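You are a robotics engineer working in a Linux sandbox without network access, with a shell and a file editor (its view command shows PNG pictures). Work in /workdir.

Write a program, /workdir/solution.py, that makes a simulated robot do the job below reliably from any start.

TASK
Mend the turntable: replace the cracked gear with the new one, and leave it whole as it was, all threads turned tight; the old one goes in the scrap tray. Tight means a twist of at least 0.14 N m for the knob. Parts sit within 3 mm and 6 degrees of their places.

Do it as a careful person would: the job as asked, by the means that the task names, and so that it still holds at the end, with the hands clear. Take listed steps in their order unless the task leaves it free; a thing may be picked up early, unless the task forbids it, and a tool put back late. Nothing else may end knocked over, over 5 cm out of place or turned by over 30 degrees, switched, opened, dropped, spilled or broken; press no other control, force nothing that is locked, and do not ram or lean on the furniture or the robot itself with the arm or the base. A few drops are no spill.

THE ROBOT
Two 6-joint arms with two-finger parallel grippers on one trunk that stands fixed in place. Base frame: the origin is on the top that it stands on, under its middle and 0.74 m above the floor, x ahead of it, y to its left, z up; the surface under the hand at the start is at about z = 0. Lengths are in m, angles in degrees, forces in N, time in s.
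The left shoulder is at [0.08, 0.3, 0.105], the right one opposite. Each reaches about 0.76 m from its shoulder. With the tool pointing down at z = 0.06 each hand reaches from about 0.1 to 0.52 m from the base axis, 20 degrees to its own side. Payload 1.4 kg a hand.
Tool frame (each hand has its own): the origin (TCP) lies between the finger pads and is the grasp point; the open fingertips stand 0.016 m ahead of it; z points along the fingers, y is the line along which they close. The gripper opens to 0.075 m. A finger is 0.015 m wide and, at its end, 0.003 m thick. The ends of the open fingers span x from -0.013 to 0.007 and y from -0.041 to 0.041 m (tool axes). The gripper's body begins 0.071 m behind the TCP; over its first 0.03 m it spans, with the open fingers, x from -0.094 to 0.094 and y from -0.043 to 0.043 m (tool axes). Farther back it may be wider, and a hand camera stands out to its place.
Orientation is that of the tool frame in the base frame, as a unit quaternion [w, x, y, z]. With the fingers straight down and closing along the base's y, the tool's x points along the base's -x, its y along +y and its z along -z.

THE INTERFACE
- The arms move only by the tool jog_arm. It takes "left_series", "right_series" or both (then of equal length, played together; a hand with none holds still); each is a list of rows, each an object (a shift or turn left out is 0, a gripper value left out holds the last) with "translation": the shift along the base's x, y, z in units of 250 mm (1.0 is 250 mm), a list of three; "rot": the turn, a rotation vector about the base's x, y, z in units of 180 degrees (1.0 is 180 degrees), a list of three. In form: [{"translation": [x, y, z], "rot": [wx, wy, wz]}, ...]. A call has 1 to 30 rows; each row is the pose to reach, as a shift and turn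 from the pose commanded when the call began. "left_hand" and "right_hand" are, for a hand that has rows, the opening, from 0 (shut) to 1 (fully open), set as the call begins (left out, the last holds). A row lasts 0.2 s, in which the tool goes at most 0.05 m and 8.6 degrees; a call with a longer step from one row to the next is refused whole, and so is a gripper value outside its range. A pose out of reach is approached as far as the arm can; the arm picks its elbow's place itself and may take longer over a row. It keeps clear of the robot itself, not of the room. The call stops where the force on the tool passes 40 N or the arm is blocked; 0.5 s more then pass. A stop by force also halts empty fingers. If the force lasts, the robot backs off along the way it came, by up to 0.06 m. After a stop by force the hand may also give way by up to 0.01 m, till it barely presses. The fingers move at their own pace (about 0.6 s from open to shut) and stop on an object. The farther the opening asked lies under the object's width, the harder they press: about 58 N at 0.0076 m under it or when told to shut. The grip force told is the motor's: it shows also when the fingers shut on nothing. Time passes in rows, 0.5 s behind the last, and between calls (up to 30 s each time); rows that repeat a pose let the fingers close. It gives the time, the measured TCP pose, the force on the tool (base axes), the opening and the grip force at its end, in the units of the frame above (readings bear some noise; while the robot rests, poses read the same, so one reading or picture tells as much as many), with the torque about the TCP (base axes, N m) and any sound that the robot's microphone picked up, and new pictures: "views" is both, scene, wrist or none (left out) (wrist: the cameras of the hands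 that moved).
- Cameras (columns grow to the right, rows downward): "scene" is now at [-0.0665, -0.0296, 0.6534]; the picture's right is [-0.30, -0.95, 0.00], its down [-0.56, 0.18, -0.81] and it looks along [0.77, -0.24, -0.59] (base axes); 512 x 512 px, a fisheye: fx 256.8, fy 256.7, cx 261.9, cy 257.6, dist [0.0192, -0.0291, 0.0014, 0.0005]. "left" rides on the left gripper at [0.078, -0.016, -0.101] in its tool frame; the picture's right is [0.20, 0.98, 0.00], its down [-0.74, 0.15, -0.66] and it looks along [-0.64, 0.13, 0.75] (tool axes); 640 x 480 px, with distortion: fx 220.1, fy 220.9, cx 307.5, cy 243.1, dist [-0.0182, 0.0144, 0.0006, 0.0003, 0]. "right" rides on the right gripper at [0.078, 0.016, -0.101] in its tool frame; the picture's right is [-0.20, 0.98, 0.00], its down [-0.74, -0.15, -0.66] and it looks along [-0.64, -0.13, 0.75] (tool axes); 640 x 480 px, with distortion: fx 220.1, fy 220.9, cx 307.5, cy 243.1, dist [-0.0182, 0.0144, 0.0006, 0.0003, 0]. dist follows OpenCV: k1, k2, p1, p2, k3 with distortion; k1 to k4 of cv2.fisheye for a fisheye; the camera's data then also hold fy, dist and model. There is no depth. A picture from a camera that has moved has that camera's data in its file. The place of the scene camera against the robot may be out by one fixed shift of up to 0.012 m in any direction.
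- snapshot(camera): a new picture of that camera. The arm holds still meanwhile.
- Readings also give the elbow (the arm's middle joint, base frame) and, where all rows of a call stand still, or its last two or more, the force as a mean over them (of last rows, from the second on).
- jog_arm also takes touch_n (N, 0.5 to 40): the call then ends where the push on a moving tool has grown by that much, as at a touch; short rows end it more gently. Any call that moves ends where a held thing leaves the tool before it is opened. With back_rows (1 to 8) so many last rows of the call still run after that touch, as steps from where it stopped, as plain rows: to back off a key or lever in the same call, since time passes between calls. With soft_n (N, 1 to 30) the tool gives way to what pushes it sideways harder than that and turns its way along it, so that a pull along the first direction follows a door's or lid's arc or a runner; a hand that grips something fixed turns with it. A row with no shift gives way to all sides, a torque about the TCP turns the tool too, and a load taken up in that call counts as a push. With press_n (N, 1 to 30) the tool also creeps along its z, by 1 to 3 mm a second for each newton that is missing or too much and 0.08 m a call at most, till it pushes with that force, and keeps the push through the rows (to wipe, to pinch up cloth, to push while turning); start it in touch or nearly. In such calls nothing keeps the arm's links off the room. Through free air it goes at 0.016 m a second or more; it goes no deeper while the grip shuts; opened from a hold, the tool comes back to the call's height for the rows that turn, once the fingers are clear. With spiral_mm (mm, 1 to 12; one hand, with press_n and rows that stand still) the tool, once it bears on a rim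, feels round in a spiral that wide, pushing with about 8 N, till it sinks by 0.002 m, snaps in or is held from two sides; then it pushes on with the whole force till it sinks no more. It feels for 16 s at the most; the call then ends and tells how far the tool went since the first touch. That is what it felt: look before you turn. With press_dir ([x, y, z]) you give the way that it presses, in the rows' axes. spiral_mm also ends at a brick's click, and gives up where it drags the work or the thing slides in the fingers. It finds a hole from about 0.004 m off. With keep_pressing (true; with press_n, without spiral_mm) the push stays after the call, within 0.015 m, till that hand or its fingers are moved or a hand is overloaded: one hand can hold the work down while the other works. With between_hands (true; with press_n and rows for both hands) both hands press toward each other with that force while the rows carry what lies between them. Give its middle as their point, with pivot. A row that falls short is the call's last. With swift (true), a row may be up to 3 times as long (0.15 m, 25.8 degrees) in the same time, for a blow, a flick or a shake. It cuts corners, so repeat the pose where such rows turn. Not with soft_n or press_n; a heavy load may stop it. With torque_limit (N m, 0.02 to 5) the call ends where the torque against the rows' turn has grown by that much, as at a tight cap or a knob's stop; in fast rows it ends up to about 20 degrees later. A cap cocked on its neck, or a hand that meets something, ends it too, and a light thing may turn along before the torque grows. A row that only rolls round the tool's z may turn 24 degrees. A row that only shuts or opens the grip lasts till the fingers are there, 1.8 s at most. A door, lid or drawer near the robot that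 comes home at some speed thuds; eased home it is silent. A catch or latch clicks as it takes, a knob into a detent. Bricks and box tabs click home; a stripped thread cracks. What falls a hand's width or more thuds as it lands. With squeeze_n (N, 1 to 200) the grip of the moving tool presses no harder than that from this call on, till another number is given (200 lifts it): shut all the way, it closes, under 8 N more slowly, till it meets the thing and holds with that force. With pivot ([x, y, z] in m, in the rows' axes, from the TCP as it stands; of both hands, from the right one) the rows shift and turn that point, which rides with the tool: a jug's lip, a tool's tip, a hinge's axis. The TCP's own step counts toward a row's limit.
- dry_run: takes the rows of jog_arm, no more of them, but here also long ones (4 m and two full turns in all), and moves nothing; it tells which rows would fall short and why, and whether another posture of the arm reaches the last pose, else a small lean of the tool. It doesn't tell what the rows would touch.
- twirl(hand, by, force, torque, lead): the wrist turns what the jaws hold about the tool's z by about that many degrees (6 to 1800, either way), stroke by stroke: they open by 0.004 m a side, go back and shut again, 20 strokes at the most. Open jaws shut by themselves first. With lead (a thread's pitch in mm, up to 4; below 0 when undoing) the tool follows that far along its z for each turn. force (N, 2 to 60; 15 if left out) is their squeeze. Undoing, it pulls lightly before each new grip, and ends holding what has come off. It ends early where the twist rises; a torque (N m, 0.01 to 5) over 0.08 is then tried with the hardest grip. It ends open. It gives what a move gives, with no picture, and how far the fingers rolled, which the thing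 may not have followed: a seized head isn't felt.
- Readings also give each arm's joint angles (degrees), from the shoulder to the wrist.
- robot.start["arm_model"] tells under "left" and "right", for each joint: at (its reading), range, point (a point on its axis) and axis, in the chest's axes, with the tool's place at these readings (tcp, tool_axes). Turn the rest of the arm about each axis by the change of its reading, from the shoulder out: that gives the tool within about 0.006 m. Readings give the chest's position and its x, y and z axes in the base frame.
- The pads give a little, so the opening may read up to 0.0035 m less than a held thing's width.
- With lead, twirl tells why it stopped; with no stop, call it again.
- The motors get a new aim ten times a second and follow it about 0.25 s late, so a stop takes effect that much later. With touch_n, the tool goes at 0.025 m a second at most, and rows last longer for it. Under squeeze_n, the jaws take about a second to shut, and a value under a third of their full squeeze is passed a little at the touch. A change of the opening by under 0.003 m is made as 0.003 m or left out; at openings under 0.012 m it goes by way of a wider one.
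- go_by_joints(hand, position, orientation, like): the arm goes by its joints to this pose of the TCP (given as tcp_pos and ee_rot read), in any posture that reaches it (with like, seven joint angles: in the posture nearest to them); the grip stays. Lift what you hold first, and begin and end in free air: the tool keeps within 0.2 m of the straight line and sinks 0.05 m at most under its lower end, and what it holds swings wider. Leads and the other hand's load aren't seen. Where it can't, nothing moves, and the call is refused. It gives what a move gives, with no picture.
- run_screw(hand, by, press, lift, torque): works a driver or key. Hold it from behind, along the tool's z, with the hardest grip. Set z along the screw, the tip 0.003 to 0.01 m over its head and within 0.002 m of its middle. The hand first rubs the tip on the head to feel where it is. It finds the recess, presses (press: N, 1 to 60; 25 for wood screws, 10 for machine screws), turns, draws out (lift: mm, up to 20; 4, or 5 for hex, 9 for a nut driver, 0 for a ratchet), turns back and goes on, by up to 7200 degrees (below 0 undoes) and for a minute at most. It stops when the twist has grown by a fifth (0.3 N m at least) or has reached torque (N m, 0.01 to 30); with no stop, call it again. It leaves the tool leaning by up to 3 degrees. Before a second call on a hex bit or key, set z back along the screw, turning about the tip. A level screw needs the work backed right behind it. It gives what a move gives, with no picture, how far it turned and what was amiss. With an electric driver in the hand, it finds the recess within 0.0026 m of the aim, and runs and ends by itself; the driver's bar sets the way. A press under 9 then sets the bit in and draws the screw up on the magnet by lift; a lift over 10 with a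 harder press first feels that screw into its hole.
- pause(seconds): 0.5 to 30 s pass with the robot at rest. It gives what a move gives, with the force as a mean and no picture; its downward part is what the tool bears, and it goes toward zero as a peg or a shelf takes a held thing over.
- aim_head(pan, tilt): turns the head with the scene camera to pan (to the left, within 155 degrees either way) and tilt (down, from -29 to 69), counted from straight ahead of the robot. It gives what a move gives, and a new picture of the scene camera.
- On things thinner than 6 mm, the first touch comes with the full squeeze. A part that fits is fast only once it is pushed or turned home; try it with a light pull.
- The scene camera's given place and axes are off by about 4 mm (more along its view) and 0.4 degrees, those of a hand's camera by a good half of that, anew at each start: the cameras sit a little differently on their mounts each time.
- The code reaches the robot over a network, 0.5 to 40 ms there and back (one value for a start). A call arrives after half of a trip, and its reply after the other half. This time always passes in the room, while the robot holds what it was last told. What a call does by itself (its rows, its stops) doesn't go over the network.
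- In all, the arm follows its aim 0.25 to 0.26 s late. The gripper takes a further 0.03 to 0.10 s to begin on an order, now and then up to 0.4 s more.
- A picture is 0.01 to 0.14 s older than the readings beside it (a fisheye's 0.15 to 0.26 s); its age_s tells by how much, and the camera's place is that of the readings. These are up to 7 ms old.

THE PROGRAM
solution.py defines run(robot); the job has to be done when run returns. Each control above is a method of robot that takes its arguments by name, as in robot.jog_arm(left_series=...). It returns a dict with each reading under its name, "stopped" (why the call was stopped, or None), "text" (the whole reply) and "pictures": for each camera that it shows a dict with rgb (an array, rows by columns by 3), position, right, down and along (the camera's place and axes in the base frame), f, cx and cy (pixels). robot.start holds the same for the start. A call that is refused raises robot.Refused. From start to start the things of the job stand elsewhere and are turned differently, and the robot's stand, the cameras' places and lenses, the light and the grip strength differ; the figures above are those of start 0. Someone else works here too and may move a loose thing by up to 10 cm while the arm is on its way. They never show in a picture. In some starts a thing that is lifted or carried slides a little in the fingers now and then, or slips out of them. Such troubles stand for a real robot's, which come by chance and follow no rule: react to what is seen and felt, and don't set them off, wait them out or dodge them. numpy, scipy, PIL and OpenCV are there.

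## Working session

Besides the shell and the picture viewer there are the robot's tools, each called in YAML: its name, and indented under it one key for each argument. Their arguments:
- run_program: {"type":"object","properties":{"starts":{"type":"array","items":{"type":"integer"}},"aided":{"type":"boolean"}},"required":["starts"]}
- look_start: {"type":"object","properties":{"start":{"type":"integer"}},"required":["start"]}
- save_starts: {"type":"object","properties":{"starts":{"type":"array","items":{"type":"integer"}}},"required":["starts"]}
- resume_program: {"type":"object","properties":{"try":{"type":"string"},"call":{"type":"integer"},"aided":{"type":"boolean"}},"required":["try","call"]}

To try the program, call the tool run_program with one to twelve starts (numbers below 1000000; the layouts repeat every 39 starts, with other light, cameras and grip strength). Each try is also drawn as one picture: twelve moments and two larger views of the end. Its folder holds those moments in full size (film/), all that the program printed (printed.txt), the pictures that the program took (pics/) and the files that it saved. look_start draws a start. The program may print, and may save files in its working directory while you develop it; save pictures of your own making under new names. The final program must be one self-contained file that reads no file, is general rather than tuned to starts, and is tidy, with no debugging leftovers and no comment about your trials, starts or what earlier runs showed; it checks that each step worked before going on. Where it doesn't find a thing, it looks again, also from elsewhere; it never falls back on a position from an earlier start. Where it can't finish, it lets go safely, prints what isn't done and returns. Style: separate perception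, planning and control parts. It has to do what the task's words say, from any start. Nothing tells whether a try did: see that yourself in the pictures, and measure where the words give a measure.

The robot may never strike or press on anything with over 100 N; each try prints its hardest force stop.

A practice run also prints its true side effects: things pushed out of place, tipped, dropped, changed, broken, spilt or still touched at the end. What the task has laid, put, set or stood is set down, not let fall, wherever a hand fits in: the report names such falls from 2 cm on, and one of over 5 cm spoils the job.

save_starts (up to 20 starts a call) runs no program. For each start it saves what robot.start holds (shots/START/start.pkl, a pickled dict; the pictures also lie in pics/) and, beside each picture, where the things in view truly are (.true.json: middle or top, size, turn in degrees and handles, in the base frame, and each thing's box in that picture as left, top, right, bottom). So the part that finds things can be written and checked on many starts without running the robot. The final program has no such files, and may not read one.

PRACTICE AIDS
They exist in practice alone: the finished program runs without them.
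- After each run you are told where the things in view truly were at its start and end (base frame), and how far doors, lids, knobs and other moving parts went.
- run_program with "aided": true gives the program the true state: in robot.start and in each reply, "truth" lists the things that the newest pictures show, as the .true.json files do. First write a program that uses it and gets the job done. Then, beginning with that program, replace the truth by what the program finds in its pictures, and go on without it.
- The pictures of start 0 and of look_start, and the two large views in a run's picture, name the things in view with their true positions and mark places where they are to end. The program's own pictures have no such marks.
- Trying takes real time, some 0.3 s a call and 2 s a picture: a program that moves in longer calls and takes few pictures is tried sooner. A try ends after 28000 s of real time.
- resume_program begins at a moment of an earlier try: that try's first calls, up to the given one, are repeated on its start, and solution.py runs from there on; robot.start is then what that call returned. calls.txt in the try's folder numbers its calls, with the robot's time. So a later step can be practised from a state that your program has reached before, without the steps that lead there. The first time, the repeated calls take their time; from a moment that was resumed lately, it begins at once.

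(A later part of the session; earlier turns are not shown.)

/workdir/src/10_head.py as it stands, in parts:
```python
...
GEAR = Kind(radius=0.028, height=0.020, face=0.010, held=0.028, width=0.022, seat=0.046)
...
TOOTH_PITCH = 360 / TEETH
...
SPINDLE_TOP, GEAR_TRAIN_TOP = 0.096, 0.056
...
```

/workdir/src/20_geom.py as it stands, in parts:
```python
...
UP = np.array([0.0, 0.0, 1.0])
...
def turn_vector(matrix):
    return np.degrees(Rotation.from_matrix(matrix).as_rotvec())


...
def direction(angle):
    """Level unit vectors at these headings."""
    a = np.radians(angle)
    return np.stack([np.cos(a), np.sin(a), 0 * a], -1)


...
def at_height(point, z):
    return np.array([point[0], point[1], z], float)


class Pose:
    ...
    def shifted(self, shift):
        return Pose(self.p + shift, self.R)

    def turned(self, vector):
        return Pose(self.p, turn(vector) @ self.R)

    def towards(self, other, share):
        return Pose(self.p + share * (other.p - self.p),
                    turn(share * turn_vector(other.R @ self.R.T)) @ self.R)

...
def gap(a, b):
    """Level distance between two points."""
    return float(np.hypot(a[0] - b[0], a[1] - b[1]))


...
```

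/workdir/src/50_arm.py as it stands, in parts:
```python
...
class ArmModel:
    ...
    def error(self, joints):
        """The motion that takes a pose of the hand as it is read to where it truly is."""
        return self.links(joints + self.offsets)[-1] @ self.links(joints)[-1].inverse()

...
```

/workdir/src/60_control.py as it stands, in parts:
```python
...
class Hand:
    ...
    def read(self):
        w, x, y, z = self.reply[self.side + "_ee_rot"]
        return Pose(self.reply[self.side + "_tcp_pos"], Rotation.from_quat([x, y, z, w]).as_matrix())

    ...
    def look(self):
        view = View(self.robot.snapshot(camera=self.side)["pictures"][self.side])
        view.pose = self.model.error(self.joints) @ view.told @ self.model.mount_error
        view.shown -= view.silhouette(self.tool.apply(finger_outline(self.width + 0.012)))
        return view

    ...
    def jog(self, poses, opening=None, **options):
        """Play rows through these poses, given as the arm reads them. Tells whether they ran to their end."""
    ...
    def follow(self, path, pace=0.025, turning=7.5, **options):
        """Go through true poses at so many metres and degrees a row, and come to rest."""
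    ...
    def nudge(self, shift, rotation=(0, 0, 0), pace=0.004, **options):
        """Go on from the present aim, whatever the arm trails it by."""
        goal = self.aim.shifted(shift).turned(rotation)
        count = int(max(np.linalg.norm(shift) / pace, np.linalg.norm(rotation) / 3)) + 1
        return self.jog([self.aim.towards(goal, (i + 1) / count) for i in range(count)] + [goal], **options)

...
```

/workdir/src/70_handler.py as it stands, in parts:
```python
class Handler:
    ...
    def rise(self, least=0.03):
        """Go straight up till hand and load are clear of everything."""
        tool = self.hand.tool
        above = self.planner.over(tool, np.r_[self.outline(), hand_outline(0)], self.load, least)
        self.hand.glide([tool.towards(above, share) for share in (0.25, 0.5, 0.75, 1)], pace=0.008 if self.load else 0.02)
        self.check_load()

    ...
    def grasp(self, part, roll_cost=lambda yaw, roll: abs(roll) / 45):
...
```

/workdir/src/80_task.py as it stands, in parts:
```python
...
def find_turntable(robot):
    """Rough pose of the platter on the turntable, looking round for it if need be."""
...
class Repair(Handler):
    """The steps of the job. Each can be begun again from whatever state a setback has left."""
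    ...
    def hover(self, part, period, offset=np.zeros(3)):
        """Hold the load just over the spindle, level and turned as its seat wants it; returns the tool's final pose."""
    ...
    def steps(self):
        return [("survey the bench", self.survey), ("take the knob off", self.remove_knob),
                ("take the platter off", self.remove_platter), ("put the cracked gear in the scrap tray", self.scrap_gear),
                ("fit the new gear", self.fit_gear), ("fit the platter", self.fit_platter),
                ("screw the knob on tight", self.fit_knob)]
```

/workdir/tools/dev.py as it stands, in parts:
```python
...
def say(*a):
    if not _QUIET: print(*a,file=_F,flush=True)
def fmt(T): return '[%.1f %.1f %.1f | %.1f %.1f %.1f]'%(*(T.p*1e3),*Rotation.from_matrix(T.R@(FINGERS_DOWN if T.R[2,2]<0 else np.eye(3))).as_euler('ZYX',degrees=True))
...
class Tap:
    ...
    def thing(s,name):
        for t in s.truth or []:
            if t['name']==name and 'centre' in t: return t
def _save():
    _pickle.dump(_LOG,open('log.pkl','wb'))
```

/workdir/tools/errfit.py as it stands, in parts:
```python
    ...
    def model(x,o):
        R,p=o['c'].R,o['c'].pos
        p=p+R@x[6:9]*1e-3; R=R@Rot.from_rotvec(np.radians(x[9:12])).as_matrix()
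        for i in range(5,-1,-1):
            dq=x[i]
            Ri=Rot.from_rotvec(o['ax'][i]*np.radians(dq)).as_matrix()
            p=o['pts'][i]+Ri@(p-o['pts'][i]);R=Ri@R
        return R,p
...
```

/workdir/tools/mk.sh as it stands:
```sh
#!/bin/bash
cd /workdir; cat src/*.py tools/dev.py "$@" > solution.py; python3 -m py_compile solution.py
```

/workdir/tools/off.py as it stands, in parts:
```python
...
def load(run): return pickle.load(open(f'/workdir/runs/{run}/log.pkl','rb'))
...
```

```bash
cd /workdir; cut -c1-330 runs/014_start0/dev.txt
```

```text
  #187 jog_arm t=232.1 series=2 [278.8 -98.1 126.8 | 48.2 0.2 3.6] F [5.4, 4.3, 1.3] Mz -0.03 w 20.6 57.9
>> CALL 187 [282.3 -99.1 74.5 | 42.9 0.0 1.2] [0.4 0.0 28.1 | -32.4 0.6 1.1] [281.5 -99.0 46.5 | 6.1 0.0 0.0]
>> TRIAL (0, 0) 3
> hover new gear ([0.277, -0.098, 0.108], 35.0, 0) [282.3 -98.9 126.5 | 43.2 -0.1 1.2]
  #189 jog_arm t=244.2 series=16 touch_n=12 [277.9 -98.1 116.1 | 48.2 -0.1 3.6] F [-5.0, -3.7, -2.7] Mz -0.01 w 20.6 57.8 stopped in row 6: TOUCH; aim on line
> low new gear ([0.277, -0.098, 0.098], 35.0, 0) [281.5 -98.8 115.8 | 43.1 -0.3 1.2]
  #191 jog_arm t=255.8 series=2 press_n=8 spiral_mm=3 press_dir=[0, 0, -1] [279.3 -100.0 74.6 | 48.3 1.1 4.4] F [0.2, -0.6, 2.7] Mz 0.02 w 20.6 58.0 the right tool went since the first touch: [0.0013, -0.0014, -0.0414] stopped in row 2: it sank and bears again, or is held from two sides; the commanded pose is now the measured on
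> spiral new gear ([0.277, -0.1, 0.056], 35.0, 1) [282.8 -100.8 74.3 | 43.3 0.9 1.9]
> grip [0.1 0.8 27.4 | -32.2 1.0 0.3]
  #194 jog_arm t=258.6 series=10 [279.5 -97.4 137.2 | 48.2 0.1 4.1] F [-1.1, -1.5, -4.1] Mz 0.01 w 20.6 58.2
>> TRIAL (1.5, 0) 3
  #195 jog_arm t=259.6 series=2 [277.9 -99.5 133.0 | 48.0 1.0 3.4] F [4.5, 2.9, 1.5] Mz 0.05 w 20.6 58.1
  #196 jog_arm t=260.5 series=2 [281.0 -97.5 130.2 | 47.8 0.1 3.5] F [2.1, 2.1, 1.9] Mz 0.04 w 20.6 57.8
  #197 jog_arm t=261.4 series=2 [279.7 -99.0 127.2 | 47.7 0.5 3.6] F [4.2, 2.5, 2.1] Mz 0.0 w 20.6 57.5
  #198 jog_arm t=262.4 series=2 [280.7 -98.5 127.8 | 47.7 0.3 3.6] F [-2.6, -2.5, -3.1] Mz -0.04 w 20.6 57.7
> hover new gear ([0.278, -0.098, 0.109], 35.0, 0) [284.2 -99.2 127.5 | 42.6 0.0 1.2]
  #200 jog_arm t=266.2 series=16 touch_n=12 [279.2 -99.9 74.0 | 47.6 0.6 3.5] F [2.0, 2.7, 9.1] Mz -0.02 w 20.6 57.6
> low new gear ([0.277, -0.1, 0.056], 35.0, 0) [282.8 -100.6 73.7 | 42.5 0.3 1.1]
> grip [0.3 0.6 27.2 | -32.3 1.1 0.2]
  #203 jog_arm t=268.9 series=10 [280.3 -97.6 138.9 | 47.9 -0.5 3.4] F [-2.3, -2.2, -2.7] Mz 0.0 w 20.4 57.7
>> TRIAL (-1.5, 0) 3
  #204 jog_arm t=269.9 series=2 [278.1 -98.6 137.0 | 48.0 0.2 3.5] F [1.3, 0.8, 1.6] Mz 0.01 w 20.4 58.3
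  #205 jog_arm t=270.8 series=2 [276.1 -99.8 132.9 | 48.1 0.8 3.6] F [2.0, 0.2, 2.2] Mz 0.01 w 20.4 57.6
  #206 jog_arm t=271.8 series=2 [277.3 -98.8 130.2 | 48.0 0.5 3.6] F [0.1, 0.3, 2.0] Mz -0.01 w 20.4 58.2
  #207 jog_arm t=272.7 series=2 [276.3 -98.3 125.3 | 48.2 0.5 3.6] F [5.1, 3.8, 2.0] Mz 0.01 w 20.4 58.1
  #208 jog_arm t=273.6 series=2 [279.1 -97.9 127.2 | 47.9 0.0 3.6] F [-1.9, -1.8, -2.6] Mz 0.02 w 20.4 57.6
  #209 jog_arm t=274.6 series=2 [278.1 -97.8 128.0 | 48.0 -0.1 3.6] F [5.2, 3.7, 1.9] Mz 0.05 w 20.4 58.0
  #210 jog_arm t=275.5 series=2 [277.0 -98.1 127.8 | 47.9 0.2 3.6] F [0.4, -0.3, -1.3] Mz 0.03 w 20.4 58.1
> hover new gear ([0.276, -0.098, 0.109], 35.0, 0) [280.6 -98.8 127.5 | 42.8 -0.1 1.2]
  #212 jog_arm t=276.9 series=16 touch_n=12 [274.8 -100.8 123.8 | 47.7 0.5 3.7] F [-4.0, -3.8, -1.8] Mz -0.02 w 20.4 58.1 stopped in row 4: TOUCH; aim on line
> low new gear ([0.273, -0.1, 0.105], 35.0, 0) [278.4 -101.5 123.5 | 42.6 0.2 1.3]
  #214 jog_arm t=294.4 series=2 press_n=8 spiral_mm=3 press_dir=[0, 0, -1] [276.6 -101.5 123.4 | 47.1 1.5 4.9] F [-1.6, 0.4, 9.7] Mz -0.04 w 20.4 58.3 the right tool went since the first touch: [0.0004, -0.0002, 0.0002]
> spiral new gear ([0.273, -0.101, 0.106], 34.0, 2) [280.1 -102.3 123.0 | 42.1 1.3 2.4]
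> grip [0.3 0.6 27.2 | -32.3 1.1 0.2]
  #217 jog_arm t=296.0 series=4 [285.4 -94.9 134.2 | 47.9 -1.2 3.1] F [-1.6, -2.1, -1.8] Mz -0.02 w 20.4 58.0
>> TRIAL (0, 2.5) 4
  #218 jog_arm t=296.9 series=2 [279.0 -96.8 132.8 | 48.4 0.3 3.3] F [-2.5, -4.2, -2.6] Mz 0.02 w 20.4 58.0
  #219 jog_arm t=297.9 series=2 [277.5 -98.0 129.9 | 48.1 0.9 3.4] F [-1.1, -0.7, 0.7] Mz 0.05 w 20.4 57.8
  #220 jog_arm t=298.8 series=2 [279.1 -97.3 128.0 | 47.8 0.6 3.5] F [-3.1, -2.4, -1.0] Mz 0.08 w 20.4 57.9
  #221 jog_arm t=299.7 series=2 [279.4 -95.1 126.3 | 48.1 0.2 3.6] F [3.9, 2.5, 2.0] Mz 0.02 w 20.4 58.0
  #222 jog_arm t=300.7 series=2 [280.5 -95.2 127.1 | 47.9 0.0 3.6] F [-3.0, -2.5, -4.1] Mz 0.06 w 20.4 58.0
  #223 jog_arm t=301.6 series=2 [279.2 -94.9 127.4 | 48.1 0.0 3.6] F [2.9, 2.1, -1.4] Mz 0.06 w 20.4 57.6
> hover new gear ([0.278, -0.095, 0.108], 34.0, 1) [282.8 -95.6 127.1 | 43.0 -0.3 1.3]
  #225 jog_arm t=303.1 series=16 touch_n=12 [277.2 -95.7 124.1 | 48.1 0.1 3.5] F [-4.1, -5.4, -3.1] Mz -0.01 w 20.4 57.9 stopped in row 4: TOUCH; aim on line
> low new gear ([0.276, -0.096, 0.106], 34.0, 1) [280.8 -96.4 123.8 | 43.0 -0.2 1.2]
  #227 jog_arm t=320.3 series=2 press_n=8 spiral_mm=4 press_dir=[0, 0, -1] [277.5 -96.2 123.0 | 47.7 1.1 3.1] F [-0.1, 0.6, 13.1] Mz 0.07 w 20.4 58.1 the right tool went since the first touch: [-0.0007, 0.0001, -0.0001]
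> spiral new gear ([0.275, -0.096, 0.105], 34.0, 1) [281.1 -96.9 122.7 | 42.7 0.8 0.7]
> grip [0.3 0.6 27.2 | -32.3 1.1 0.2]
  #230 jog_arm t=321.8 series=4 [282.6 -92.0 132.7 | 47.3 -0.4 3.8] F [-3.4, -2.1, -4.1] Mz 0.0 w 20.4 58.4
>> TRIAL (-2.5, -2) 5
  #231 jog_arm t=322.9 series=3 [275.0 -100.2 129.9 | 48.0 0.6 3.9] F [4.4, 4.2, 2.0] Mz -0.05 w 20.4 58.0
  #232 jog_arm t=323.9 series=2 [275.6 -100.5 128.1 | 48.0 0.3 3.8] F [4.7, 4.5, 2.7] Mz -0.06 w 20.4 57.8
  #233 jog_arm t=324.8 series=2 [275.8 -100.2 127.9 | 48.0 0.2 3.8] F [4.8, 5.1, 2.2] Mz -0.02 w 20.4 57.7
> hover new gear ([0.274, -0.1, 0.109], 34.0, 1) [279.4 -100.9 127.6 | 42.9 -0.1 1.5]
  #235 jog_arm t=326.3 series=16 touch_n=12 [276.2 -100.8 124.0 | 47.8 -0.4 3.8] F [-5.4, -3.2, -2.4] Mz -0.02 w 20.4 58.1 stopped in row 5: TOUCH; aim on line
> low new gear ([0.274, -0.1, 0.106], 34.0, 1) [279.8 -101.6 123.7 | 42.7 -0.7 1.5]
  #237 jog_arm t=343.5 series=2 press_n=8 spiral_mm=5 press_dir=[0, 0, -1] [273.5 -97.3 123.4 | 48.6 3.2 2.8] F [-4.5, -4.7, 7.8] Mz 0.02 w 20.4 58.3 the right tool went since the first touch: [-0.003, 0.0023, 0.0002]
> spiral new gear ([0.27, -0.099, 0.106], 35.0, 3) [277.1 -98.0 123.0 | 43.6 2.9 0.2]
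> grip [1.0 0.8 26.9 | -31.0 0.8 0.3]
  #240 jog_arm t=345.1 series=4 [287.4 -86.0 131.4 | 47.3 -2.6 4.1] F [-0.1, -0.2, -4.0] Mz -0.02 w 20.4 58.4
>> TRIAL (0, -1) 2
  #241 jog_arm t=346.4 series=4 [279.9 -95.6 130.6 | 47.6 -0.5 4.2] F [3.6, 4.5, 2.4] Mz -0.06 w 20.4 57.8
  #242 jog_arm t=347.4 series=2 [276.7 -100.4 127.7 | 48.2 0.4 4.1] F [4.7, 4.3, 1.0] Mz -0.08 w 20.4 58.4
  #243 jog_arm t=348.3 series=2 [278.3 -99.8 128.3 | 48.3 0.2 3.5] F [-3.0, -3.3, -2.6] Mz 0.03 w 20.4 57.6
  #244 jog_arm t=349.2 series=2 [280.2 -99.2 128.4 | 48.2 0.3 3.6] F [-5.2, -3.4, -3.1] Mz 0.01 w 20.4 57.9
  #245 jog_arm t=350.2 series=2 [279.4 -99.9 127.7 | 48.2 0.4 3.6] F [1.3, 1.6, 1.7] Mz 0.03 w 20.4 58.2
> hover new gear ([0.277, -0.099, 0.109], 34.0, 1) [282.9 -100.7 127.4 | 43.2 0.2 1.2]
  #247 jog_arm t=351.6 series=16 touch_n=12 [277.7 -100.9 124.2 | 48.0 0.4 3.6] F [-3.4, -3.7, -2.5] Mz 0.02 w 20.4 58.4 stopped in row 4: TOUCH; aim on line
> low new gear ([0.275, -0.1, 0.106], 34.0, 1) [281.3 -101.7 123.9 | 42.9 0.2 1.2]
  #249 jog_arm t=369.3 series=2 press_n=8 spiral_mm=2 press_dir=[0, 0, -1] [276.4 -99.7 115.6 | 47.8 0.7 3.0] F [-2.7, -5.2, 2.5] Mz -0.02 w 20.4 58.2 the right tool went since the first touch: [-0.0001, -0.0001, 0.0]
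> spiral new gear ([0.275, -0.101, 0.098], 33.0, 0) [280.0 -100.4 115.3 | 42.8 0.3 0.6]
> grip [1.0 0.8 26.9 | -31.0 0.8 0.3]
  #252 jog_arm t=371.1 series=5 [281.5 -95.9 136.4 | 47.5 -0.3 3.5] F [-5.1, -2.8, -2.7] Mz -0.01 w 20.4 58.3
```

```bash
cd /workdir; cat > tools/x7.py <<'E'
def settle(self, goal, tolerance, side):
    for i in range(5):
        end = self.aim.shifted(goal.p - self.tool.p).turned(turn_vector(goal.R @ self.tool.R.T))
        self.jog([end.shifted(UP*z + side*s) for z, s in ((0.009,0.003),(0.009,0.003),(0.006,0),(0.003,0),(0,0),(0,0))])
        if gap(self.tool.p, goal.p) < tolerance and abs(self.tool.p[2] - goal.p[2]) < 0.001: break
    self.aim=self.read
def main(robot):
    job=Repair(robot,find_turntable(robot)); h=job.hand; w=job.work
    def tr(n,tag=''):
        h.look(); k=robot.thing(n); say('>',tag,n,k and (k['centre'],k['yaw'],k['tilt']),fmt(h.tool),'part',fmt(h.tool@job.grip)); return k
    for name,step in job.steps()[:4]: step()
    job.grasp(w.new_gear); job.rise()
    tool=job.hover(w.new_gear,TOOTH_PITCH)
    tool=tool.shifted(at_height(job.spindle-job.seats[GEAR].p,0))
    say('>> CALL',robot.n,fmt(tool),fmt(job.grip),fmt(job.seats[GEAR]))
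    above=tool.shifted(UP*(SPINDLE_TOP+0.003-GEAR.seat)); side=direction(job.facing+90)
    for off in ((0,0),(1.2,0),(-1.2,0),(0,1.2),(0,-1.2),(2,0),(-2,0)):
        say('>> TRIAL',off,fmt(above.shifted(np.r_[off,0]*1e-3)))
        settle(h,above.shifted(np.r_[off,0]*1e-3),0.0003,side)
        tr('new gear','hover')
        for d in (0.008,0.005,0.003,0.003,0.003):
            h.nudge(-UP*d)
            if h.tool.p[2]-(h.model.error(h.joints)@h.aim).p[2]>0.005: break
        tr('new gear','low')
        t=h.tool
        h.follow([t.towards(above.shifted(UP*0.012),s) for s in (.25,.5,.75,1)],pace=0.008)
        h.nudge(-UP*0.008)
def run(robot):
    try: main(Tap(robot))
    finally: _save()
E
tools/mk.sh tools/x7.py
```

```text
(no output)
```

resume_program:
  try: "013_start0"
  call: 187
  aided: true

```text
start 0: the program ran to its end; ended at 356 s after 94 calls; force stops 0; side effects: turn gear is still touched; picture: runs/015_start0/film.png
truly, at the start (base frame, m): new gear middle [0.26, -0.348, 0.01], turned -39.0 degrees; marker platter middle [0.277, -0.1, 0.077], turned -90.0 degrees; knob middle [0.277, -0.1, 0.098], turned -90.0 degrees; scrap tray top [0.406, -0.295, 0.004], turned -112.0 degrees; scrap tray middle [0.406, -0.295, 0.014], turned -112.0 degrees; rubber pad middle [0.367, -0.535, 0.012], turned -75.0 degrees; leaflet middle [0.517, 0.008, 0.133], turned -95.0 degrees; toothed rack middle [0.282, -0.576, 0.017], turned -85.0 degrees; pinion middle [0.217, -0.54, 0.009], turned 0.0 degrees; gripper finger middle [0.377, -0.615, 0.043], turned -100.0 degrees; servo middle [0.215, -0.62, 0.025], turned -78.0 degrees
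truly, at the end (base frame, m): idler wheel middle [0.277, -0.136, 0.047], turned -90.0 degrees; new gear middle [0.278, -0.099, 0.115], turned 33.0 degrees; marker platter middle [0.112, -0.111, 0.011], turned -74.0 degrees; knob middle [0.152, 0.047, 0.011], turned -6.0 degrees; cracked gear middle [0.414, -0.295, 0.014], turned -131.0 degrees; scrap tray top [0.406, -0.295, 0.004], turned -112.0 degrees; leaflet middle [0.517, 0.008, 0.133], turned -95.0 degrees; scrap tray middle [0.406, -0.295, 0.014], turned -112.0 degrees
```

```bash
cd /workdir; cut -c1-200 runs/015_start0/dev.txt | sed 's/jog_arm //'
```

```text
  #187 t=232.1 series=2 [278.8 -98.1 126.8 | 48.2 0.2 3.6] F [5.4, 4.3, 1.3] Mz -0.03 w 20.6 57.9
>> CALL 187 [283.2 -100.4 74.5 | 42.9 0.0 1.2] [0.4 0.0 28.1 | -32.4 0.6 1.1] [281.5 -99.0 46.5 | 6.1 0.0 0.0]
>> TRIAL (0, 0) [283.2 -100.4 127.5 | 42.9 0.0 1.2]
  #188 t=241.0 series=6 [279.2 -99.6 127.1 | 47.8 0.3 3.8] F [2.3, 4.4, 1.1] Mz -0.06 w 20.6 57.7
  #189 t=242.7 series=6 [278.3 -99.2 128.4 | 48.1 0.3 3.8] F [4.0, 4.5, 1.6] Mz -0.06 w 20.6 58.5
  #190 t=244.5 series=6 [280.0 -99.3 127.5 | 47.8 0.0 3.6] F [2.0, 2.6, 2.6] Mz 0.01 w 20.6 57.8
  #191 t=246.2 series=6 [279.3 -99.1 129.3 | 48.0 0.2 3.6] F [0.8, 1.0, 1.6] Mz -0.05 w 20.6 57.5
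  #192 t=247.9 series=6 [279.4 -99.9 126.6 | 48.1 0.4 3.7] F [1.3, 2.7, 1.5] Mz -0.06 w 20.6 58.2
> hover new gear ([0.277, -0.099, 0.108], 35.0, 0) [282.9 -100.7 126.3 | 43.0 0.1 1.3] part [282.1 -100.6 98.3 | 75.4 0.1 0.1]
  #194 t=249.3 series=4 [279.7 -100.1 118.7 | 48.1 0.4 3.7] F [2.0, 3.0, 2.4] Mz -0.02 w 20.6 58.3
  #195 t=250.5 series=3 [280.0 -100.7 114.1 | 48.1 0.4 3.7] F [1.8, 3.8, 0.9] Mz -0.02 w 20.6 57.9
  #196 t=251.4 series=2 [279.8 -101.1 112.2 | 48.1 0.5 3.7] F [1.0, 2.4, 1.4] Mz -0.03 w 20.6 57.6
  #197 t=252.4 series=2 [279.7 -100.9 108.0 | 48.1 0.4 3.7] F [0.8, 1.0, 0.7] Mz -0.05 w 20.6 57.9
  #198 t=253.3 series=2 [279.9 -101.0 106.3 | 48.1 0.4 3.7] F [0.8, 0.9, 1.3] Mz -0.01 w 20.6 58.1
> low new gear ([0.277, -0.1, 0.088], 35.0, 0) [283.4 -101.8 106.0 | 43.0 0.1 1.3] part [282.6 -101.7 78.0 | 75.4 0.1 0.1]
  #200 t=255.1 series=6 [282.3 -98.8 139.4 | 48.0 -0.3 3.8] F [-5.3, -4.7, -2.4] Mz 0.02 w 20.6 57.6
  #201 t=256.4 series=4 [280.8 -100.2 133.1 | 48.1 0.2 3.7] F [1.5, 0.4, 2.1] Mz -0.02 w 20.6 58.2
>> TRIAL (1.2, 0) [284.4 -100.4 127.5 | 42.9 0.0 1.2]
  #202 t=258.2 series=6 [279.8 -99.1 127.4 | 48.2 0.3 3.8] F [2.1, 2.6, 2.8] Mz -0.01 w 20.6 58.0
  #203 t=259.9 series=6 [281.0 -99.9 127.6 | 47.7 0.2 3.7] F [-0.9, 0.5, 1.0] Mz 0.0 w 20.6 57.6
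  #204 t=261.6 series=6 [280.3 -99.6 127.8 | 47.8 0.3 3.6] F [1.3, 0.5, 1.8] Mz 0.0 w 20.6 57.5
  #205 t=263.4 series=6 [280.7 -99.2 128.1 | 47.8 0.3 3.6] F [2.0, 2.9, 2.2] Mz -0.02 w 20.6 58.3
  #206 t=265.1 series=6 [280.5 -99.2 127.0 | 47.9 0.3 3.6] F [3.2, 4.1, 1.1] Mz -0.02 w 20.6 57.8
> hover new gear ([0.278, -0.098, 0.108], 35.0, 1) [284.1 -100.0 126.7 | 42.9 0.0 1.2] part [283.3 -99.8 98.7 | 75.3 -0.0 -0.0]
  #208 t=266.5 series=4 [280.6 -99.2 120.8 | 48.0 0.4 3.6] F [1.9, 2.0, 1.7] Mz -0.03 w 20.4 57.7
  #209 t=267.7 series=3 [280.6 -99.6 115.9 | 48.0 0.4 3.6] F [3.5, 3.5, 8.0] Mz -0.05 w 20.4 57.9
  #210 t=268.6 series=2 [280.4 -99.9 115.4 | 47.8 0.0 3.6] F [4.1, 3.8, 14.3] Mz -0.04 w 20.4 58.3
  #211 t=269.5 series=2 [280.1 -100.3 109.9 | 47.9 0.5 3.5] F [-1.3, 0.0, 2.0] Mz -0.04 w 20.4 57.9
  #212 t=270.5 series=2 [280.1 -100.4 106.9 | 47.8 0.6 3.5] F [-0.9, -1.1, 1.4] Mz -0.02 w 20.4 57.6
> low new gear ([0.277, -0.1, 0.089], 35.0, 1) [283.7 -101.2 106.6 | 42.8 0.3 1.1] part [282.9 -101.2 78.6 | 75.2 0.3 0.0]
  #214 t=272.3 series=6 [281.8 -98.5 138.3 | 48.0 -0.3 3.4] F [-2.3, -1.8, -4.0] Mz -0.02 w 20.4 58.1
  #215 t=273.6 series=4 [280.1 -99.2 131.8 | 48.0 0.2 3.5] F [2.9, 1.8, 1.6] Mz -0.03 w 20.4 57.7
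>> TRIAL (-1.2, 0) [282.0 -100.4 127.5 | 42.9 0.0 1.2]
  #216 t=275.4 series=6 [279.5 -100.8 127.6 | 48.0 0.6 3.5] F [4.0, 3.2, 1.8] Mz -0.05 w 20.4 58.4
  #217 t=277.1 series=6 [277.8 -100.0 127.5 | 48.1 0.4 3.6] F [4.9, 4.8, 1.7] Mz -0.02 w 20.4 58.1
  #218 t=278.8 series=6 [278.9 -99.6 127.6 | 48.1 0.2 3.5] F [2.6, 3.3, 0.9] Mz -0.03 w 20.4 57.7
  #219 t=280.6 series=6 [279.1 -100.7 128.6 | 47.8 0.3 3.6] F [1.0, 2.4, 1.7] Mz -0.01 w 20.4 57.6
  #220 t=282.3 series=6 [277.9 -99.4 126.9 | 48.0 0.3 3.6] F [2.5, 2.4, 1.1] Mz -0.01 w 20.4 58.0
> hover new gear ([0.276, -0.099, 0.108], 35.0, 1) [281.5 -100.2 126.6 | 42.9 0.0 1.2] part [280.7 -100.0 98.6 | 75.3 -0.0 -0.0]
  #222 t=283.7 series=4 [278.4 -99.4 119.5 | 48.0 0.3 3.6] F [2.8, 2.5, 2.5] Mz -0.04 w 20.4 57.9
  #223 t=284.9 series=3 [277.5 -99.2 115.9 | 48.0 0.2 3.6] F [2.5, 3.1, 6.4] Mz 0.0 w 20.4 58.2
  #224 t=285.8 series=2 [277.4 -99.4 115.5 | 48.0 0.2 3.6] F [3.4, 3.1, 11.4] Mz 0.02 w 20.4 58.6
  #225 t=286.7 series=2 [277.2 -99.6 115.1 | 47.9 -0.2 3.6] F [3.6, 2.7, 17.9] Mz 0.0 w 20.4 57.9
> low new gear ([0.276, -0.099, 0.098], 35.0, 1) [280.8 -100.3 114.8 | 42.9 -0.5 1.2] part [280.2 -100.0 86.7 | 75.3 -0.4 -0.3]
  #227 t=288.5 series=6 [281.3 -98.3 139.4 | 47.7 -0.8 3.5] F [-5.9, -3.9, -2.7] Mz 0.03 w 20.4 57.5
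  #228 t=289.9 series=4 [279.5 -100.2 133.1 | 47.6 -0.1 3.6] F [2.3, 1.5, 2.2] Mz -0.06 w 20.4 58.1
>> TRIAL (0, 1.2) [283.2 -99.2 127.5 | 42.9 0.0 1.2]
  #229 t=291.6 series=6 [279.7 -97.4 128.0 | 48.0 0.2 3.6] F [0.3, 0.5, 2.2] Mz -0.04 w 20.4 57.9
  #230 t=293.3 series=6 [279.4 -97.9 126.5 | 47.8 0.4 3.7] F [0.6, 2.3, 1.9] Mz -0.06 w 20.4 58.4
  #231 t=295.1 series=6 [278.1 -98.9 127.6 | 48.0 0.5 3.6] F [0.3, 1.7, 0.5] Mz -0.02 w 20.4 57.6
  #232 t=296.8 series=6 [281.1 -98.2 129.8 | 48.0 0.2 3.6] F [-0.2, 0.8, 2.2] Mz -0.05 w 20.4 58.4
  #233 t=298.6 series=6 [279.9 -99.0 125.8 | 48.0 0.5 3.7] F [4.0, 3.3, 2.7] Mz -0.03 w 20.4 58.3
> hover new gear ([0.277, -0.098, 0.107], 35.0, 1) [283.5 -99.8 125.5 | 42.9 0.2 1.3] part [282.6 -99.7 97.4 | 75.3 0.1 0.2]
  #235 t=299.9 series=4 [279.6 -98.9 117.5 | 48.0 0.5 3.7] F [4.0, 4.8, 2.3] Mz -0.06 w 20.4 57.6
  #236 t=301.1 series=3 [279.3 -100.0 113.5 | 47.8 0.7 3.6] F [3.4, 3.1, 1.5] Mz -0.02 w 20.4 58.5
  #237 t=302.0 series=2 [279.5 -99.8 109.8 | 48.0 0.5 3.6] F [3.2, 4.2, 1.4] Mz -0.03 w 20.4 57.5
  #238 t=303.0 series=2 [279.2 -99.6 107.3 | 48.0 0.5 3.6] F [3.1, 3.0, 1.6] Mz -0.02 w 20.4 57.9
  #239 t=303.9 series=2 [279.1 -99.5 104.6 | 48.0 0.5 3.6] F [3.4, 1.9, 2.4] Mz -0.03 w 20.4 58.1
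> low new gear ([0.277, -0.1, 0.086], 34.0, 1) [282.7 -100.3 104.3 | 42.9 0.3 1.2] part [281.8 -100.3 76.3 | 75.3 0.2 0.1]
  #241 t=305.7 series=6 [281.3 -98.2 138.2 | 48.0 -0.1 3.6] F [-0.9, -1.4, -3.8] Mz 0.0 w 20.4 57.9
  #242 t=307.0 series=4 [279.3 -100.3 130.9 | 48.0 0.5 3.6] F [5.8, 4.4, 1.9] Mz -0.01 w 20.4 58.3
>> TRIAL (0, -1.2) [283.2 -101.6 127.5 | 42.9 0.0 1.2]
  #243 t=308.9 series=6 [279.2 -99.7 129.1 | 48.1 0.3 3.6] F [5.7, 4.2, 2.1] Mz 0.0 w 20.4 57.9
  #244 t=310.6 series=6 [280.3 -100.7 128.4 | 47.9 0.0 3.6] F [1.8, 3.0, 1.7] Mz -0.03 w 20.4 57.4
  #245 t=312.4 series=6 [280.7 -100.7 128.3 | 48.0 0.2 3.6] F [-0.9, -0.8, 1.7] Mz -0.07 w 20.4 58.2
  #246 t=314.1 series=6 [279.1 -101.5 126.1 | 48.1 0.4 3.6] F [3.2, 4.7, 1.7] Mz -0.02 w 20.4 57.8
  #247 t=315.9 series=6 [279.2 -101.0 129.1 | 48.1 0.3 3.5] F [1.8, 1.8, 1.5] Mz 0.04 w 20.4 58.1
> hover new gear ([0.277, -0.1, 0.11], 34.0, 1) [282.8 -101.8 128.8 | 43.0 0.1 1.1] part [282.0 -101.7 100.8 | 75.4 0.1 -0.1]
  #249 t=317.2 series=4 [279.1 -100.3 121.0 | 48.1 0.2 3.6] F [1.6, 1.5, 1.8] Mz 0.05 w 20.4 57.7
  #250 t=318.4 series=3 [279.0 -100.6 115.7 | 48.1 0.2 3.6] F [1.9, 2.6, 2.2] Mz 0.03 w 20.4 57.9
  #251 t=319.3 series=2 [279.0 -100.7 112.9 | 48.1 0.3 3.5] F [3.4, 2.0, 0.9] Mz 0.02 w 20.4 57.7
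  #252 t=320.4 series=2 [278.9 -100.9 108.8 | 48.1 0.2 3.6] F [2.4, 2.5, 1.3] Mz 0.02 w 20.4 58.2
  #253 t=321.3 series=2 [279.6 -100.3 107.1 | 48.0 0.1 3.5] F [-0.9, 0.4, 1.2] Mz 0.0 w 20.4 58.2
> low new gear ([0.277, -0.1, 0.089], 34.0, 1) [283.2 -101.1 106.8 | 42.9 -0.2 1.2] part [282.5 -100.9 78.8 | 75.3 -0.1 -0.2]
  #255 t=323.1 series=6 [281.4 -97.7 138.5 | 48.2 -0.6 3.6] F [-4.9, -3.7, -3.5] Mz 0.03 w 20.4 58.1
  #256 t=324.4 series=4 [279.2 -100.0 131.2 | 48.2 0.2 3.7] F [3.0, 2.6, 1.9] Mz 0.02 w 20.4 58.3
>> TRIAL (2, 0) [285.2 -100.4 127.5 | 42.9 0.0 1.2]
  #257 t=326.2 series=6 [280.9 -98.8 129.5 | 48.1 0.2 3.6] F [-1.2, 0.9, 1.9] Mz 0.04 w 20.4 58.0
  #258 t=327.9 series=6 [281.5 -100.1 127.2 | 47.4 0.2 3.7] F [0.7, 0.7, 1.5] Mz -0.03 w 20.4 58.2
  #259 t=329.6 series=6 [281.7 -99.1 128.3 | 47.7 0.5 3.6] F [1.4, 2.1, 2.8] Mz -0.06 w 20.4 58.0
  #260 t=331.4 series=6 [281.5 -99.5 125.9 | 48.0 0.5 3.6] F [3.2, 4.8, 1.9] Mz -0.05 w 20.4 58.3
  #261 t=333.1 series=6 [282.5 -98.6 127.2 | 47.8 -0.2 3.5] F [3.5, 3.3, 1.8] Mz -0.04 w 20.4 58.1
> hover new gear ([0.28, -0.098, 0.108], 34.0, 1) [286.1 -99.4 126.9 | 42.7 -0.4 1.2] part [285.5 -99.1 98.9 | 75.2 -0.4 -0.3]
  #263 t=334.5 series=4 [281.3 -100.4 119.3 | 47.7 0.3 3.6] F [3.1, 4.7, 1.1] Mz -0.03 w 20.4 58.2
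  #264 t=335.6 series=3 [281.2 -100.3 115.9 | 47.7 0.2 3.6] F [4.0, 3.6, 5.5] Mz -0.04 w 20.4 57.9
  #265 t=336.6 series=2 [280.8 -100.2 115.4 | 47.7 0.0 3.6] F [3.4, 3.7, 11.6] Mz 0.0 w 20.4 58.2
  #266 t=337.5 series=2 [280.4 -100.4 109.5 | 47.7 0.4 3.9] F [-3.4, -1.7, -0.6] Mz -0.03 w 20.4 58.3
  #267 t=338.5 series=2 [280.2 -100.5 108.0 | 47.7 0.5 3.9] F [-3.0, -1.0, 1.2] Mz -0.03 w 20.4 58.2
> low new gear ([0.278, -0.1, 0.09], 34.0, 1) [283.8 -101.3 107.7 | 42.7 0.3 1.5] part [282.8 -101.2 79.6 | 75.1 0.1 0.3]
  #269 t=340.3 series=6 [281.2 -98.2 139.2 | 48.0 -0.3 3.9] F [-2.3, -2.5, -3.5] Mz -0.03 w 20.4 58.5
  #270 t=341.6 series=4 [278.8 -100.5 132.0 | 48.0 0.5 4.0] F [4.5, 4.5, 1.7] Mz -0.06 w 20.4 58.0
>> TRIAL (-2, 0) [281.2 -100.4 127.5 | 42.9 0.0 1.2]
  #271 t=343.4 series=6 [277.0 -98.0 128.1 | 48.1 0.4 3.9] F [3.5, 4.1, 1.7] Mz 0.03 w 20.4 57.8
  #272 t=345.1 series=6 [277.5 -100.0 127.4 | 47.8 0.4 3.9] F [4.3, 5.3, 2.5] Mz -0.09 w 20.4 57.2
  #273 t=346.8 series=6 [277.9 -99.6 127.4 | 48.1 0.3 3.4] F [4.4, 4.5, 1.2] Mz -0.06 w 20.4 58.0
  #274 t=348.6 series=6 [278.6 -100.1 128.8 | 47.9 0.1 3.5] F [2.8, 3.0, 1.7] Mz -0.02 w 20.4 58.1
  #275 t=350.3 series=6 [276.9 -99.6 127.0 | 48.1 0.2 3.5] F [3.5, 3.2, 2.2] Mz -0.03 w 20.4 58.1
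> hover new gear ([0.275, -0.099, 0.108], 34.0, 1) [280.5 -100.3 126.7 | 43.0 -0.1 1.1] part [279.8 -100.2 98.6 | 75.4 -0.0 -0.2]
  #277 t=351.7 series=4 [277.1 -100.2 123.4 | 48.1 -0.1 3.5] F [-0.6, 1.1, 8.6] Mz 0.0 w 20.4 57.9
  #278 t=352.9 series=3 [276.4 -100.9 122.1 | 48.0 -0.4 3.4] F [2.0, 3.3, 22.7] Mz 0.04 w 20.4 58.1
> low new gear ([0.274, -0.099, 0.105], 34.0, 1) [280.0 -101.6 121.8 | 43.0 -0.6 1.0] part [279.5 -101.3 93.8 | 75.4 -0.5 -0.5]
  #280 t=354.5 series=5 [281.3 -98.8 139.9 | 47.7 -0.7 3.5] F [-5.1, -3.7, -3.3] Mz -0.02 w 20.4 57.6
  #281 t=355.8 series=4 [279.8 -100.1 133.7 | 47.5 -0.0 3.5] F [0.3, 1.5, 2.4] Mz -0.05 w 20.4 57.9
```

```bash
cd /workdir; df -h . | tail -1; du -sh runs/013_start0 runs; free -g | head -2; python3 - <<'E'
exec(open('/workdir/tools/off.py').read())
L=load('013_start0')
print({k:(type(v).__name__) for k,v in L[188][2].items()})
for t in L[183][2]['truth']: print(t)
print(L[169][2].keys())
E
```

```text
/dev/vda        252G  2.2G   79G   3% /
48M	runs/013_start0
645M	runs
               total        used        free      shared  buff/cache   available
Mem:               3           0           3           0           0           3
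{'stopped': 'str', 'text': 'str', 'time': 'float', 'left_tcp_pos': 'list', 'left_ee_rot': 'list', 'left_contact_force': 'list', 'left_moment': 'list', 'left_width': 'float', 'left_gripper_force': 'float', 'left_joint angles': 'list', 'left_elbow': 'list', 'right_tcp_pos': 'list', 'right_ee_rot': 'list', 'right_contact_force': 'list', 'right_moment': 'list', 'right_width': 'float', 'right_gripper_force': 'float', 'right_joint angles': 'list', 'right_elbow': 'list', "right joints allow a turn about the tool's z of": 'list', 'chest position': 'list', 'chest axes': 'list', 'head pan, tilt': 'list', 'stopped in row 6 (right hand)': 'str', 'truth': 'list', 'pictures': 'dict'}
{'name': 'idler wheel', 'centre': [0.277, -0.136, 0.047], 'size': [0.052, 0.052, 0.021], 'yaw': -90.0, 'tilt': 0, 'foot_top_z': [0.036, 0.057]}
{'name': 'new gear', 'centre': [0.279, -0.096, 0.125], 'size': [0.056, 0.056, 0.02], 'yaw': 35.0, 'tilt': 1, 'foot_top_z': [0.114, 0.135]}
{'name': 'marker platter', 'centre': [0.112, -0.111, 0.011], 'size': [0.144, 0.14, 0.021], 'yaw': -74.0, 'tilt': 0, 'foot_top_z': [0.0, 0.021]}
{'name': 'knob', 'centre': [0.152, 0.047, 0.011], 'size': [0.03, 0.03, 0.021], 'yaw': -6.0, 'tilt': 0, 'foot_top_z': [0.0, 0.021]}
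{'name': 'cracked gear', 'centre': [0.414, -0.295, 0.014], 'size': [0.056, 0.056, 0.02], 'yaw': -131.0, 'tilt': 0, 'foot_top_z': [0.004, 0.024]}
{'name': 'scrap tray', 'top': [0.406, -0.295, 0.004], 'size': [0.104, 0.094], 'yaw': -112.0}
{'name': 'leaflet', 'centre': [0.517, 0.008, 0.133], 'size': [0.42, 0.193, 0.265], 'yaw': -95.0, 'tilt': 0, 'foot_top_z': [0.0, 0.265]}
{'name': 'scrap tray', 'centre': [0.406, -0.295, 0.014], 'size': [0.11, 0.1, 0.028], 'yaw': -112.0, 'tilt': 0, 'foot_top_z': [0.0, 0.028]}
dict_keys(['stopped', 'text', 'right hand would fall short', 'truth', 'pictures'])
```

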